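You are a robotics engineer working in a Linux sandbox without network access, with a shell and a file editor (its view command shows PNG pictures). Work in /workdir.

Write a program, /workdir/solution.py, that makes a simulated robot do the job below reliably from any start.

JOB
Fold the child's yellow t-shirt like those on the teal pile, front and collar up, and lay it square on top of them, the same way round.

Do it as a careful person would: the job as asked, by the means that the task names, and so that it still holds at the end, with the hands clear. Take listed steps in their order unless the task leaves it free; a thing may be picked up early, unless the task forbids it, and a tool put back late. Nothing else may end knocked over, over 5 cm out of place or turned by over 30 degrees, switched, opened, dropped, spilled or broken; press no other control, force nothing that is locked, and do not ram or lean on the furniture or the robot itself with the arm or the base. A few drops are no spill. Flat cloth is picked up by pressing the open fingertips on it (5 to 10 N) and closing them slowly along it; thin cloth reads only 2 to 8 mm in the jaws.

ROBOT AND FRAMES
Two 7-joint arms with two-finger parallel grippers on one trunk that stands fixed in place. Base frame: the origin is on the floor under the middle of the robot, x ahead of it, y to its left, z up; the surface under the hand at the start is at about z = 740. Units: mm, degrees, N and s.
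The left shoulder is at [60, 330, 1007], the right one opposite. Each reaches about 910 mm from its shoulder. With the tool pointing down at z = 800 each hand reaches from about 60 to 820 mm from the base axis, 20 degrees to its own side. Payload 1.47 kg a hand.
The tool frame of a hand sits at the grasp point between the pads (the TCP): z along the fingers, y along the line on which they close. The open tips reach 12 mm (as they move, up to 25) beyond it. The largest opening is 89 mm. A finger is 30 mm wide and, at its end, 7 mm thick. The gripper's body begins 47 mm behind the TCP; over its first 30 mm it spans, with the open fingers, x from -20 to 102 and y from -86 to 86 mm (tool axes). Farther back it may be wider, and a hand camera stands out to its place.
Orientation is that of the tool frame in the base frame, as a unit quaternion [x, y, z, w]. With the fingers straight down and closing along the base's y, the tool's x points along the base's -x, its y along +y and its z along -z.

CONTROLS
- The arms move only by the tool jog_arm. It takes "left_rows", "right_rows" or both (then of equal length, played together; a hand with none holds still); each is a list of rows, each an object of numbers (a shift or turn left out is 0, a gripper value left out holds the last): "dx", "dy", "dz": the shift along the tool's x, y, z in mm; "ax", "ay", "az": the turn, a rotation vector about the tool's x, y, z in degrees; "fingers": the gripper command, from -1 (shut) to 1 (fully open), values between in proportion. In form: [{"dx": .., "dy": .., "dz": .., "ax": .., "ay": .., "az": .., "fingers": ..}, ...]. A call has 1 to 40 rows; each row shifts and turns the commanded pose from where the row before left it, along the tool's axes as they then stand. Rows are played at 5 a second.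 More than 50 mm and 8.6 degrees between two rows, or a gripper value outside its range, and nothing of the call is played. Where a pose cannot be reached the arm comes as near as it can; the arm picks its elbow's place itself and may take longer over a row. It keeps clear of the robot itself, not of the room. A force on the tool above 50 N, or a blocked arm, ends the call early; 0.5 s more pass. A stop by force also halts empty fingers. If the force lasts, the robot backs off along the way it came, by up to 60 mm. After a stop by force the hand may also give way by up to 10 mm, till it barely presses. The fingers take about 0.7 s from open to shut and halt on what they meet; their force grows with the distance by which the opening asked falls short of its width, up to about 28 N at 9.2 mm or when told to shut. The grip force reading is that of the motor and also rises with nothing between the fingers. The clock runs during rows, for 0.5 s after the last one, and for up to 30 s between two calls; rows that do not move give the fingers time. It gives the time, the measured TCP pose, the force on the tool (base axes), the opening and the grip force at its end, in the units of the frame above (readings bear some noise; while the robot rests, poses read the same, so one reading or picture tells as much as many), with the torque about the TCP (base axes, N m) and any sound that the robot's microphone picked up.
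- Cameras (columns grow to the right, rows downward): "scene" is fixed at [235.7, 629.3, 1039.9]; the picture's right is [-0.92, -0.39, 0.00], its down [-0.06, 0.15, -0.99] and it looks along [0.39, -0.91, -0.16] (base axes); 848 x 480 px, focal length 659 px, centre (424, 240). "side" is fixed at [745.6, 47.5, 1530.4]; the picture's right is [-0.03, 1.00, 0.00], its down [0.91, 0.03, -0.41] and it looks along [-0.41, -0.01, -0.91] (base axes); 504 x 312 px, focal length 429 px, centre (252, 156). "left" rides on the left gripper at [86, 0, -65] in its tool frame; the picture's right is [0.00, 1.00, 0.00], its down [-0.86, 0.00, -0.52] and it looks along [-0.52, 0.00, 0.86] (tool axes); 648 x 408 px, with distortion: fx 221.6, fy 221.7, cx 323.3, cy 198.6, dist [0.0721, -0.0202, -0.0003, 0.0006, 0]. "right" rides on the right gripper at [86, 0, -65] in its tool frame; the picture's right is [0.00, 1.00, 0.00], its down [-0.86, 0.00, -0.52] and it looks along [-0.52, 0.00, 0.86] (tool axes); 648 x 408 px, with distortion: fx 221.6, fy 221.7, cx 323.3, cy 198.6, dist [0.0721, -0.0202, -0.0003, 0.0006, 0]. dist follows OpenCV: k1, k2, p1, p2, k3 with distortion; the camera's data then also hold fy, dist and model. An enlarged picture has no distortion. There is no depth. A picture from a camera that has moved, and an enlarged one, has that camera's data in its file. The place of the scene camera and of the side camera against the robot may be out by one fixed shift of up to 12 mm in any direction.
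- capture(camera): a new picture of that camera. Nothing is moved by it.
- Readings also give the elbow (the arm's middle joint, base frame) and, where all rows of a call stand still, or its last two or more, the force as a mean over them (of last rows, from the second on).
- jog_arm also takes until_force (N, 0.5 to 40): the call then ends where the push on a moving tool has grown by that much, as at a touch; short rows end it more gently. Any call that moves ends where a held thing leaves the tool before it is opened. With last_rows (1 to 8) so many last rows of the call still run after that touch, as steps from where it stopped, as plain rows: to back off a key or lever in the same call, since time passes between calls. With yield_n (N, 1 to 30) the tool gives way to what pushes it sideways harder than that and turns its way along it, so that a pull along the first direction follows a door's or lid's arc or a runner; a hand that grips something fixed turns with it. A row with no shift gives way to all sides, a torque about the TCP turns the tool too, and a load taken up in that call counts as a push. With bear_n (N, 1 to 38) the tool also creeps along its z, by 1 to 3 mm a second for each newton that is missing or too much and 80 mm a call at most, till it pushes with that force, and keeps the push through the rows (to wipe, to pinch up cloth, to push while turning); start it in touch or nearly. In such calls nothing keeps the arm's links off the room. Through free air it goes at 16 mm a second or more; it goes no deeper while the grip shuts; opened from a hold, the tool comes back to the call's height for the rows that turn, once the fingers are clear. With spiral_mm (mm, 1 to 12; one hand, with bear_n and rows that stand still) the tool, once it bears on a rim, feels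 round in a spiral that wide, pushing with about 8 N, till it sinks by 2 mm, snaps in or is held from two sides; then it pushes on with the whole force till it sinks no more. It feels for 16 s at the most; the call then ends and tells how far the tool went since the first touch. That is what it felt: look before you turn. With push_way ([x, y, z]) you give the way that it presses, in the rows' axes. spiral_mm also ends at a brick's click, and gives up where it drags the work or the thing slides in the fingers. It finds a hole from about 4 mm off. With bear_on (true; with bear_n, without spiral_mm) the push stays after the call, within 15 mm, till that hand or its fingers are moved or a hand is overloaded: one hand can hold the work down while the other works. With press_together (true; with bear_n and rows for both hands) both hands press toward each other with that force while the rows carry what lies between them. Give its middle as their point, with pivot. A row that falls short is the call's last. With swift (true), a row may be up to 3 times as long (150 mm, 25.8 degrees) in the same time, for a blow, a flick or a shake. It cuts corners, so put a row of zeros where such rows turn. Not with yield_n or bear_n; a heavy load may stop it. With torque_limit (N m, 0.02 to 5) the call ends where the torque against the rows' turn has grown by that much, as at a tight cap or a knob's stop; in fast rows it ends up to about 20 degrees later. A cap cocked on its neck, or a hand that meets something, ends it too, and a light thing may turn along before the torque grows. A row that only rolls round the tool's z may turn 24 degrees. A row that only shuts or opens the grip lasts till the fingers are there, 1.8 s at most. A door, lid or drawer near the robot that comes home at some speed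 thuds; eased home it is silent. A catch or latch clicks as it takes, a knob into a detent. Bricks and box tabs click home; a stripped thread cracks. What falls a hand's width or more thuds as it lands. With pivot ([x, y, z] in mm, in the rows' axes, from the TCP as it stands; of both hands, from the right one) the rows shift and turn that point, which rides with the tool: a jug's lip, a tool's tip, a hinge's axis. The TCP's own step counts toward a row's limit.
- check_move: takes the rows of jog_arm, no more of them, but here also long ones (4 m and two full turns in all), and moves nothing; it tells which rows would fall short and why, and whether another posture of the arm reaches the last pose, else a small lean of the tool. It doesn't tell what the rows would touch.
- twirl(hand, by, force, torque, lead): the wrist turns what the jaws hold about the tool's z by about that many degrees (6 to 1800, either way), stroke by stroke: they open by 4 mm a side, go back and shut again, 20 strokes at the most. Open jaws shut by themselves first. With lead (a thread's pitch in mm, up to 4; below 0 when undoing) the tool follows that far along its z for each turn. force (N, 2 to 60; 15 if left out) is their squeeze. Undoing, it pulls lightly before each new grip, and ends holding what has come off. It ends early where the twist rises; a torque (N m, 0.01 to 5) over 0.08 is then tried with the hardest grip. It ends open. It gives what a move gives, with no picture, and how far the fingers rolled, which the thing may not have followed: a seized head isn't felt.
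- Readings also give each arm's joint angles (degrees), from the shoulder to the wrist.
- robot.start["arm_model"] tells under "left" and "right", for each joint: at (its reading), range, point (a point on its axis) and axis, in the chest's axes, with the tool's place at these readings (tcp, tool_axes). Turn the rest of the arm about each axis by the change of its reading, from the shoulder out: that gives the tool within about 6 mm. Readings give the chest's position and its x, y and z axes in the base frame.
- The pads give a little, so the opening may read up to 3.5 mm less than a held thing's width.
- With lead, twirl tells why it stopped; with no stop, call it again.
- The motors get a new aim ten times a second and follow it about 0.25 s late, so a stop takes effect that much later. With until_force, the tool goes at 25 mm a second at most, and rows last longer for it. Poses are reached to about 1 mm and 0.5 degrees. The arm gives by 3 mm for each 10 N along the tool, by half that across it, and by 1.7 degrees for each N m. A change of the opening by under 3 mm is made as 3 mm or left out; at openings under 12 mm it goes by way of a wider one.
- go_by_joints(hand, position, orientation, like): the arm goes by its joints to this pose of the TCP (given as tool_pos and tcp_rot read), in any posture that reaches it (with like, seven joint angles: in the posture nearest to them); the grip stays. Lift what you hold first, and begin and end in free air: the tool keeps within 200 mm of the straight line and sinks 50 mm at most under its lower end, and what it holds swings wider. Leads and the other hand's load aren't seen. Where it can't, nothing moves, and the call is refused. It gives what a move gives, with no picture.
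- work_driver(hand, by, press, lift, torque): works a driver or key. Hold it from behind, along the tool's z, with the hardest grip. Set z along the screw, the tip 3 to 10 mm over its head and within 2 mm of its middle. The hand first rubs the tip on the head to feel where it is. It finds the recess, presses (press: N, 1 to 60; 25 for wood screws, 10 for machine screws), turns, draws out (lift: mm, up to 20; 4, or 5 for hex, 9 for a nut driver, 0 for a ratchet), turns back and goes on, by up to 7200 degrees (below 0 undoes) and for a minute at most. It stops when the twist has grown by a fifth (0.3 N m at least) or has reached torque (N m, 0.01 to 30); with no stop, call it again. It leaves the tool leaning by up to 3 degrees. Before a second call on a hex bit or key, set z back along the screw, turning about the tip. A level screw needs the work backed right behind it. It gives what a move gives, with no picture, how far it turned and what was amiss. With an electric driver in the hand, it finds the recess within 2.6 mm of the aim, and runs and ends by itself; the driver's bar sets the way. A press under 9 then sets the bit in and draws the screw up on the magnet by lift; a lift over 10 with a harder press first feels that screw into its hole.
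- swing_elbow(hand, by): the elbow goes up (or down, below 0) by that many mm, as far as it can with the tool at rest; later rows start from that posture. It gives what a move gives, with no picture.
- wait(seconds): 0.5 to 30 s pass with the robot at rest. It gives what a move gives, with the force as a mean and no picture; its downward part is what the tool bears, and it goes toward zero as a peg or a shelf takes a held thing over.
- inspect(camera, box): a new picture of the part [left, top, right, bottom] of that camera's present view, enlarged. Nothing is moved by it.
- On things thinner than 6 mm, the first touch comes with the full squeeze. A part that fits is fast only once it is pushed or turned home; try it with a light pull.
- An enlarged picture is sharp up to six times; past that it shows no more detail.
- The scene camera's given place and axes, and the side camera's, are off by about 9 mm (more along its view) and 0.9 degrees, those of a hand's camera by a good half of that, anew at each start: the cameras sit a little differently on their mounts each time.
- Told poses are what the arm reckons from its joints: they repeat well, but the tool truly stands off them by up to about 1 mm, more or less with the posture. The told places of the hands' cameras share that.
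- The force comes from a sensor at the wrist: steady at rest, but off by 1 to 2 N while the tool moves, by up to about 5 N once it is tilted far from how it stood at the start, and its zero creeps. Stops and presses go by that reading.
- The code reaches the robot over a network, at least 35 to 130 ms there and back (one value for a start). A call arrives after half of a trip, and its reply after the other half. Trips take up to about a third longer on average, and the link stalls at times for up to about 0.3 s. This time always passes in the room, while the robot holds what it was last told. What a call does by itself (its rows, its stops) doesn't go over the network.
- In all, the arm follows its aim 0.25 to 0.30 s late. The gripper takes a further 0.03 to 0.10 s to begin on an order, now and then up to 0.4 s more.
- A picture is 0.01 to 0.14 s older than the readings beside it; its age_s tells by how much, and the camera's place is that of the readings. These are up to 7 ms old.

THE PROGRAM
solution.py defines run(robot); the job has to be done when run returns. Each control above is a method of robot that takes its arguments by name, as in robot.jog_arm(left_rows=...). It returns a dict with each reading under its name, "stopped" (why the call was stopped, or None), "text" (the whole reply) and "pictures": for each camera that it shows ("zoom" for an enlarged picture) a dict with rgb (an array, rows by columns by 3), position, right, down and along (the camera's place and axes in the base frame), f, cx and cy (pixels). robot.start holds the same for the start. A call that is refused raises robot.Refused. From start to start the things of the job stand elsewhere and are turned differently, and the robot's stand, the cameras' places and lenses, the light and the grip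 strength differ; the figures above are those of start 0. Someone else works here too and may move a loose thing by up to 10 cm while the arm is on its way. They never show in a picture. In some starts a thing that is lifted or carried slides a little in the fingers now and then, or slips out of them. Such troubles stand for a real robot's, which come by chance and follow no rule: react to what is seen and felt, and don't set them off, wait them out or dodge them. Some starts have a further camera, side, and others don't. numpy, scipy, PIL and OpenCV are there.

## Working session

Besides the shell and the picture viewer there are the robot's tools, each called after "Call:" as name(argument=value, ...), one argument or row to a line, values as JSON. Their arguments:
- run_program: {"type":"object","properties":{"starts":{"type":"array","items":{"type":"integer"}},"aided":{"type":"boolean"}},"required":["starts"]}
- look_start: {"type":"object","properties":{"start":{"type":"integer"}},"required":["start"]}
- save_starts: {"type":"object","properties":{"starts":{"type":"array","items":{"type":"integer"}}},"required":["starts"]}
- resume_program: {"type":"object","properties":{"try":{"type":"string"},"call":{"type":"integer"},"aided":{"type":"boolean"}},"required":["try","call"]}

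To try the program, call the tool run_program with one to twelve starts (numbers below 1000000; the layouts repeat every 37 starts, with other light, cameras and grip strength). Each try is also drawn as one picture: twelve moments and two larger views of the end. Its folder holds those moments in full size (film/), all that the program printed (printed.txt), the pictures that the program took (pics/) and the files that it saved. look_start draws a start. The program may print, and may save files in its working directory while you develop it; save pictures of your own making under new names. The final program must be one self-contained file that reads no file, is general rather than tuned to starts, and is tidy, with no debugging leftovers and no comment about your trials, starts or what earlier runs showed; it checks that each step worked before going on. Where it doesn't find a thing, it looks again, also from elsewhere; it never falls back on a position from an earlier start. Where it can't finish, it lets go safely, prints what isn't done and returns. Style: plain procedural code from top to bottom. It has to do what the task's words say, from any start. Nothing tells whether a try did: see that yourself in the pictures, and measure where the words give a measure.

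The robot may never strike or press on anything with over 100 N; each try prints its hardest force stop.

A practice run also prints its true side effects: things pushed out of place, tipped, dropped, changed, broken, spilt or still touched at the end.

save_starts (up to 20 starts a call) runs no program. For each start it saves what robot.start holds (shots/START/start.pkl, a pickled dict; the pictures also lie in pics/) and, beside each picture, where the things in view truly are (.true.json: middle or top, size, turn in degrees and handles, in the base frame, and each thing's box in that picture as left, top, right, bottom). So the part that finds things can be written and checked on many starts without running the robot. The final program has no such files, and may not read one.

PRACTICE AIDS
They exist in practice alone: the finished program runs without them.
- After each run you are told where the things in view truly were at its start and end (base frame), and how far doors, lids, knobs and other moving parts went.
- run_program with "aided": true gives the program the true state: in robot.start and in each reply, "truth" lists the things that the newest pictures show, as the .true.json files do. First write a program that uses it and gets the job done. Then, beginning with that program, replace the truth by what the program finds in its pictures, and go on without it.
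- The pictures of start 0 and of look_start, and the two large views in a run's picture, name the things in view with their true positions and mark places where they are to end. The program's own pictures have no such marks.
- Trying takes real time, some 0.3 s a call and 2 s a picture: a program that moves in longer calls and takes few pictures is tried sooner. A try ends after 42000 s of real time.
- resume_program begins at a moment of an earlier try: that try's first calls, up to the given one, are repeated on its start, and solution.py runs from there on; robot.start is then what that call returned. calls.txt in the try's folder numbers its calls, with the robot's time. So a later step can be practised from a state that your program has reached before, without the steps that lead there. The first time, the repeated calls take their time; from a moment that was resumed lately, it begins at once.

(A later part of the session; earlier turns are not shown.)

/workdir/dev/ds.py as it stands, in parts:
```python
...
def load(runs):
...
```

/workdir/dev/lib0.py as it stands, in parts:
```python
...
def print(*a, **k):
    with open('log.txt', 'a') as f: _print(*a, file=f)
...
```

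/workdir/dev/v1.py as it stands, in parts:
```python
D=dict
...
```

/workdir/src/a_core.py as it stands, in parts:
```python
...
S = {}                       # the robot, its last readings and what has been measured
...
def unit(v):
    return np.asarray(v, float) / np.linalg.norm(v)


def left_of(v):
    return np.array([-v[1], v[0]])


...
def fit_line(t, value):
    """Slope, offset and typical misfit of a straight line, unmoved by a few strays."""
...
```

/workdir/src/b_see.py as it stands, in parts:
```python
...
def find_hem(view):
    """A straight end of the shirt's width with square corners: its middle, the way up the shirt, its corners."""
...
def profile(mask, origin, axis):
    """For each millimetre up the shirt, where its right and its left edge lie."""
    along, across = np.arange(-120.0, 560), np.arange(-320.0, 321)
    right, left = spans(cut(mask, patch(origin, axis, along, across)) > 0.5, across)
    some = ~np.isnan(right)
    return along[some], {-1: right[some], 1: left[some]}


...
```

View /workdir/view/a.png

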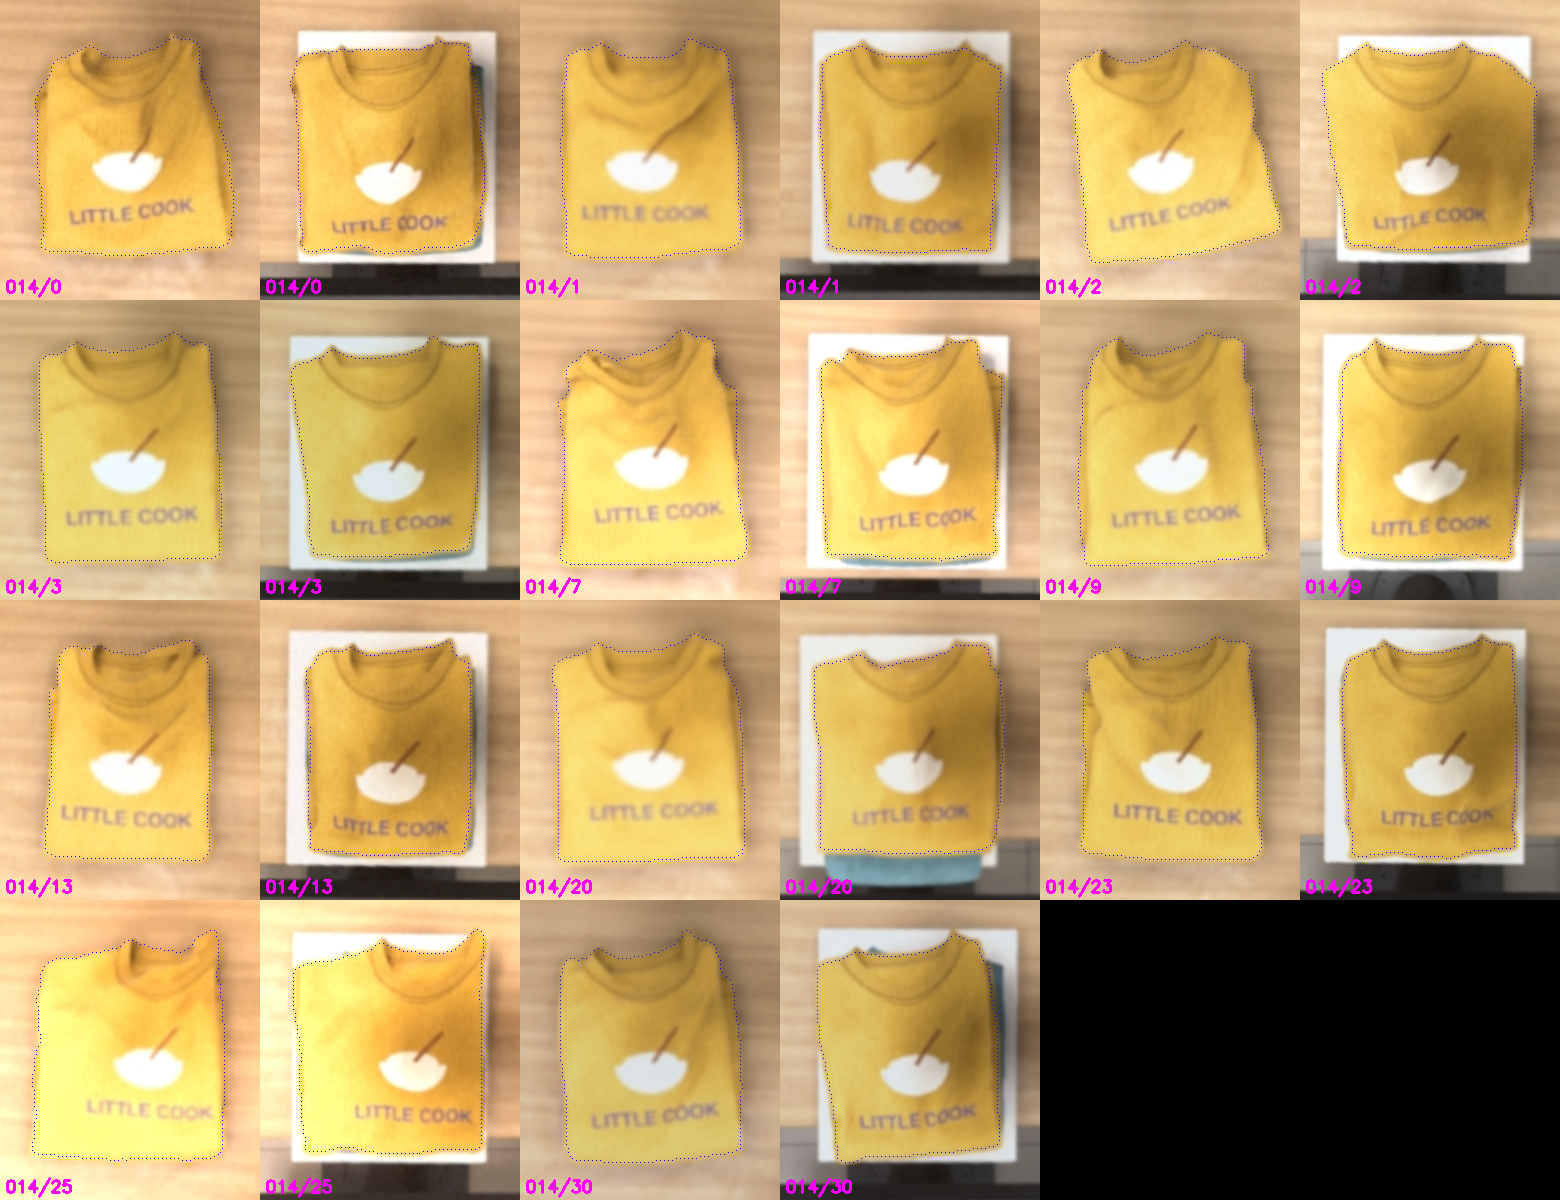

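```bash
cd /workdir && cat > dev/f3.py <<'E'
import sys;sys.path.insert(0,'/workdir/dev')
from ds import *
np.set_printoptions(precision=0,suppress=True,linewidth=200)
for n,V,st in load(sys.argv[1:]):
    S.update(st); D={s:(v,t) for s,c,v,t in V}
    if 'fold_side2' not in D: continue
    v,t=D['unfold_collar']; hem=find_hem(v)
    along,edges=profile(v['cloth'],hem['middle'],hem['axis']); body=(along>40)&(along<230)
    slope,off,mis=fit_line(along[body],(edges[1]+edges[-1])[body]/2); W=np.median((edges[1]-edges[-1])[body])
    o,a=hem['middle']+off*left_of(hem['axis']),unit(hem['axis']+slope*left_of(hem['axis']))
    s=f'{n} W {W:.0f} neck0 {(np.array(t[2][:2])-o)@left_of(a):.0f}'
    for k in ('fold_side1','fold_side2'):
        v,t=D[k]; along,edges=profile(v['cloth'],o,a); al=along-along[0]
        at=lambda side,xs:np.interp(xs,al,edges[side])
        s+=f" | e+ {at(1,[30,130,230,300,360])} e- {at(-1,[30,130,230] if k[-1]=='1' else [30,130,230,300,360])} neck {(np.array(t[2][:2])-o)@left_of(a):.0f}"
    print(s)
E
python dev/f3.py 013 014; grep -h "jog_arm \['hang_by'" runs/01[134]_*/log.txt | grep "force on" | sed -E 's/.*L \[[0-9.]+, ([0-9.]+),.*/\1/' | sort -n | tr '\n' ' '; python - <<'E'
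import json,glob
Y=[]
for f in glob.glob('/workdir/shots/*/pics/000_right.true.json'):
    for t in json.load(open(f))['things']:
        if 'teal' in t['name']: Y.append(t['yaw'])
print(len(Y),min(Y),max(Y))
E
```

```text
013/0 W 307 neck0 -2 | e+ [77. 91. 83. 83. 77.] e- [-152. -154. -156.] neck 0 | e+ [81. 97. 89. 85. 77.] e- [-73. -82. -88. -96. -96.] neck -5
013/1 W 301 neck0 -4 | e+ [57. 80. 84. 86. 88.] e- [-167. -151. -153.] neck -2 | e+ [59. 81. 86. 85. 87.] e- [-64. -84. -87. -94. -96.] neck -8
013/3 W 319 neck0 -0 | e+ [61. 75. 76. 72. 77.] e- [-162. -162. -161.] neck 6 | e+ [75. 87. 88. 90. 87.] e- [-49. -74. -84. -85. -90.] neck -0
013/7 W 311 neck0 7 | e+ [67. 79. 86. 86. 85.] e- [-158. -156. -155.] neck 9 | e+ [67. 81. 96. 96. 97.] e- [-82. -86. -83. -82. -85.] neck 10
013/13 W 305 neck0 -3 | e+ [53. 76. 89. 93. 95.] e- [-159. -155. -154.] neck 3 | e+ [ 62.  80. 103. 111. 113.] e- [-85. -75. -74. -70. -66.] neck 13
013/20 W 315 neck0 4 | e+ [62. 76. 82. 85. 86.] e- [-158. -163. -159.] neck 9 | e+ [69. 84. 88. 85. 82.] e- [-67. -81. -85. -90. -93.] neck -1
013/21 W 315 neck0 1 | e+ [66. 78. 85. 86. 86.] e- [-157. -159. -158.] neck 7 | e+ [68. 80. 89. 88. 86.] e- [-69. -83. -94. -93. -91.] neck 5
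013/23 W 319 neck0 -3 | e+ [79. 82. 82. 82. 84.] e- [-160. -157. -159.] neck 5 | e+ [77. 86. 85. 82. 81.] e- [-70. -85. -88. -91. -92.] neck -3
013/25 W 313 neck0 1 | e+ [47. 68. 79. 82. 83.] e- [-148. -155. -156.] neck 4 | e+ [47. 69. 79. 82. 81.] e- [-126. -113. -104. -102. -101.] neck -0
013/30 W 301 neck0 8 | e+ [48. 70. 84. 85. 90.] e- [-161. -155. -155.] neck 13 | e+ [55. 74. 86. 85. 84.] e- [-63. -85. -85. -88. -89.] neck 3
014/0 W 303 neck0 1 | e+ [67. 76. 78. 75. 73.] e- [-150. -151. -154.] neck 2 | e+ [67. 76. 78. 75. 73.] e- [-100.  -97.  -94.  -94.  -89.] neck -2
014/1 W 301 neck0 -4 | e+ [90. 91. 90. 87. 87.] e- [-157. -150. -151.] neck -1 | e+ [ 82.  91.  96.  97. 103.] e- [-71. -72. -67. -66. -66.] neck 13
014/2 W 309 neck0 16 | e+ [ 71.  86. 104. 109. 112.] e- [-160. -155. -149.] neck 21 | e+ [ 67.  96. 122. 131. 134.] e- [-92. -87. -71. -60. -53.] neck 41
014/3 W 323 neck0 0 | e+ [82. 81. 83. 82. 85.] e- [-160. -160. -160.] neck 4 | e+ [76. 77. 79. 80. 81.] e- [-89. -88. -84. -85. -88.] neck 0
014/7 W 311 neck0 8 | e+ [77. 82. 83. 82. 78.] e- [-156. -157. -156.] neck 9 | e+ [75. 80. 83. 80. 78.] e- [-98. -95. -88. -85. -81.] neck 7
014/9 W 313 neck0 3 | e+ [81. 88. 88. 87. 88.] e- [-153. -153. -153.] neck 12 | e+ [79. 86. 86. 85. 84.] e- [-92. -89. -87. -82. -83.] neck 7
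014/13 W 307 neck0 0 | e+ [80. 85. 82. 79. 80.] e- [-154. -153. -153.] neck 3 | e+ [74. 81. 82. 77. 78.] e- [-61. -70. -75. -80. -85.] neck 0
014/20 W 315 neck0 2 | e+ [80. 82. 82. 79. 74.] e- [-157. -157. -159.] neck 7 | e+ [82. 86. 86. 87. 84.] e- [-91. -99. -97. -96. -97.] neck 3
014/21 W 317 neck0 6 | e+ [78. 84. 84. 83. 84.] e- [-159. -159. -157.] neck 11 | e+ [76. 84. 82. 79. 78.] e- [-83. -85. -81. -84. -85.] neck 5
014/23 W 319 neck0 -0 | e+ [73. 79. 80. 78. 78.] e- [-156. -158. -159.] neck 5 | e+ [73. 81. 78. 76. 75.] e- [-88. -90. -91. -89. -91.] neck 2
014/25 W 311 neck0 3 | e+ [78. 79. 72. 62. 57.] e- [-155. -154. -155.] neck 7 | e+ [78. 77. 70. 60. 57.] e- [-103. -112. -117. -123. -128.] neck 7
014/30 W 307 neck0 4 | e+ [71. 77. 78. 78. 77.] e- [-154. -154. -155.] neck 8 | e+ [69. 77. 76. 74. 71.] e- [-84. -84. -81. -80. -81.] neck 1
208.5 228.2 230.8 236.6 236.6 238.2 238.4 238.4 238.9 239.9 239.9 240.0 240.0 240.4 240.6 240.9 241.0 241.4 241.4 241.8 241.8 242.8 243.0 243.8 243.8 244.8 245.5 245.7 246.4 246.5 247.1 247.9 247.9 249.6 250.1 250.2 250.5 254.1 255.7 268.1 273.4 274.1 76 -91.0 -88.0
```

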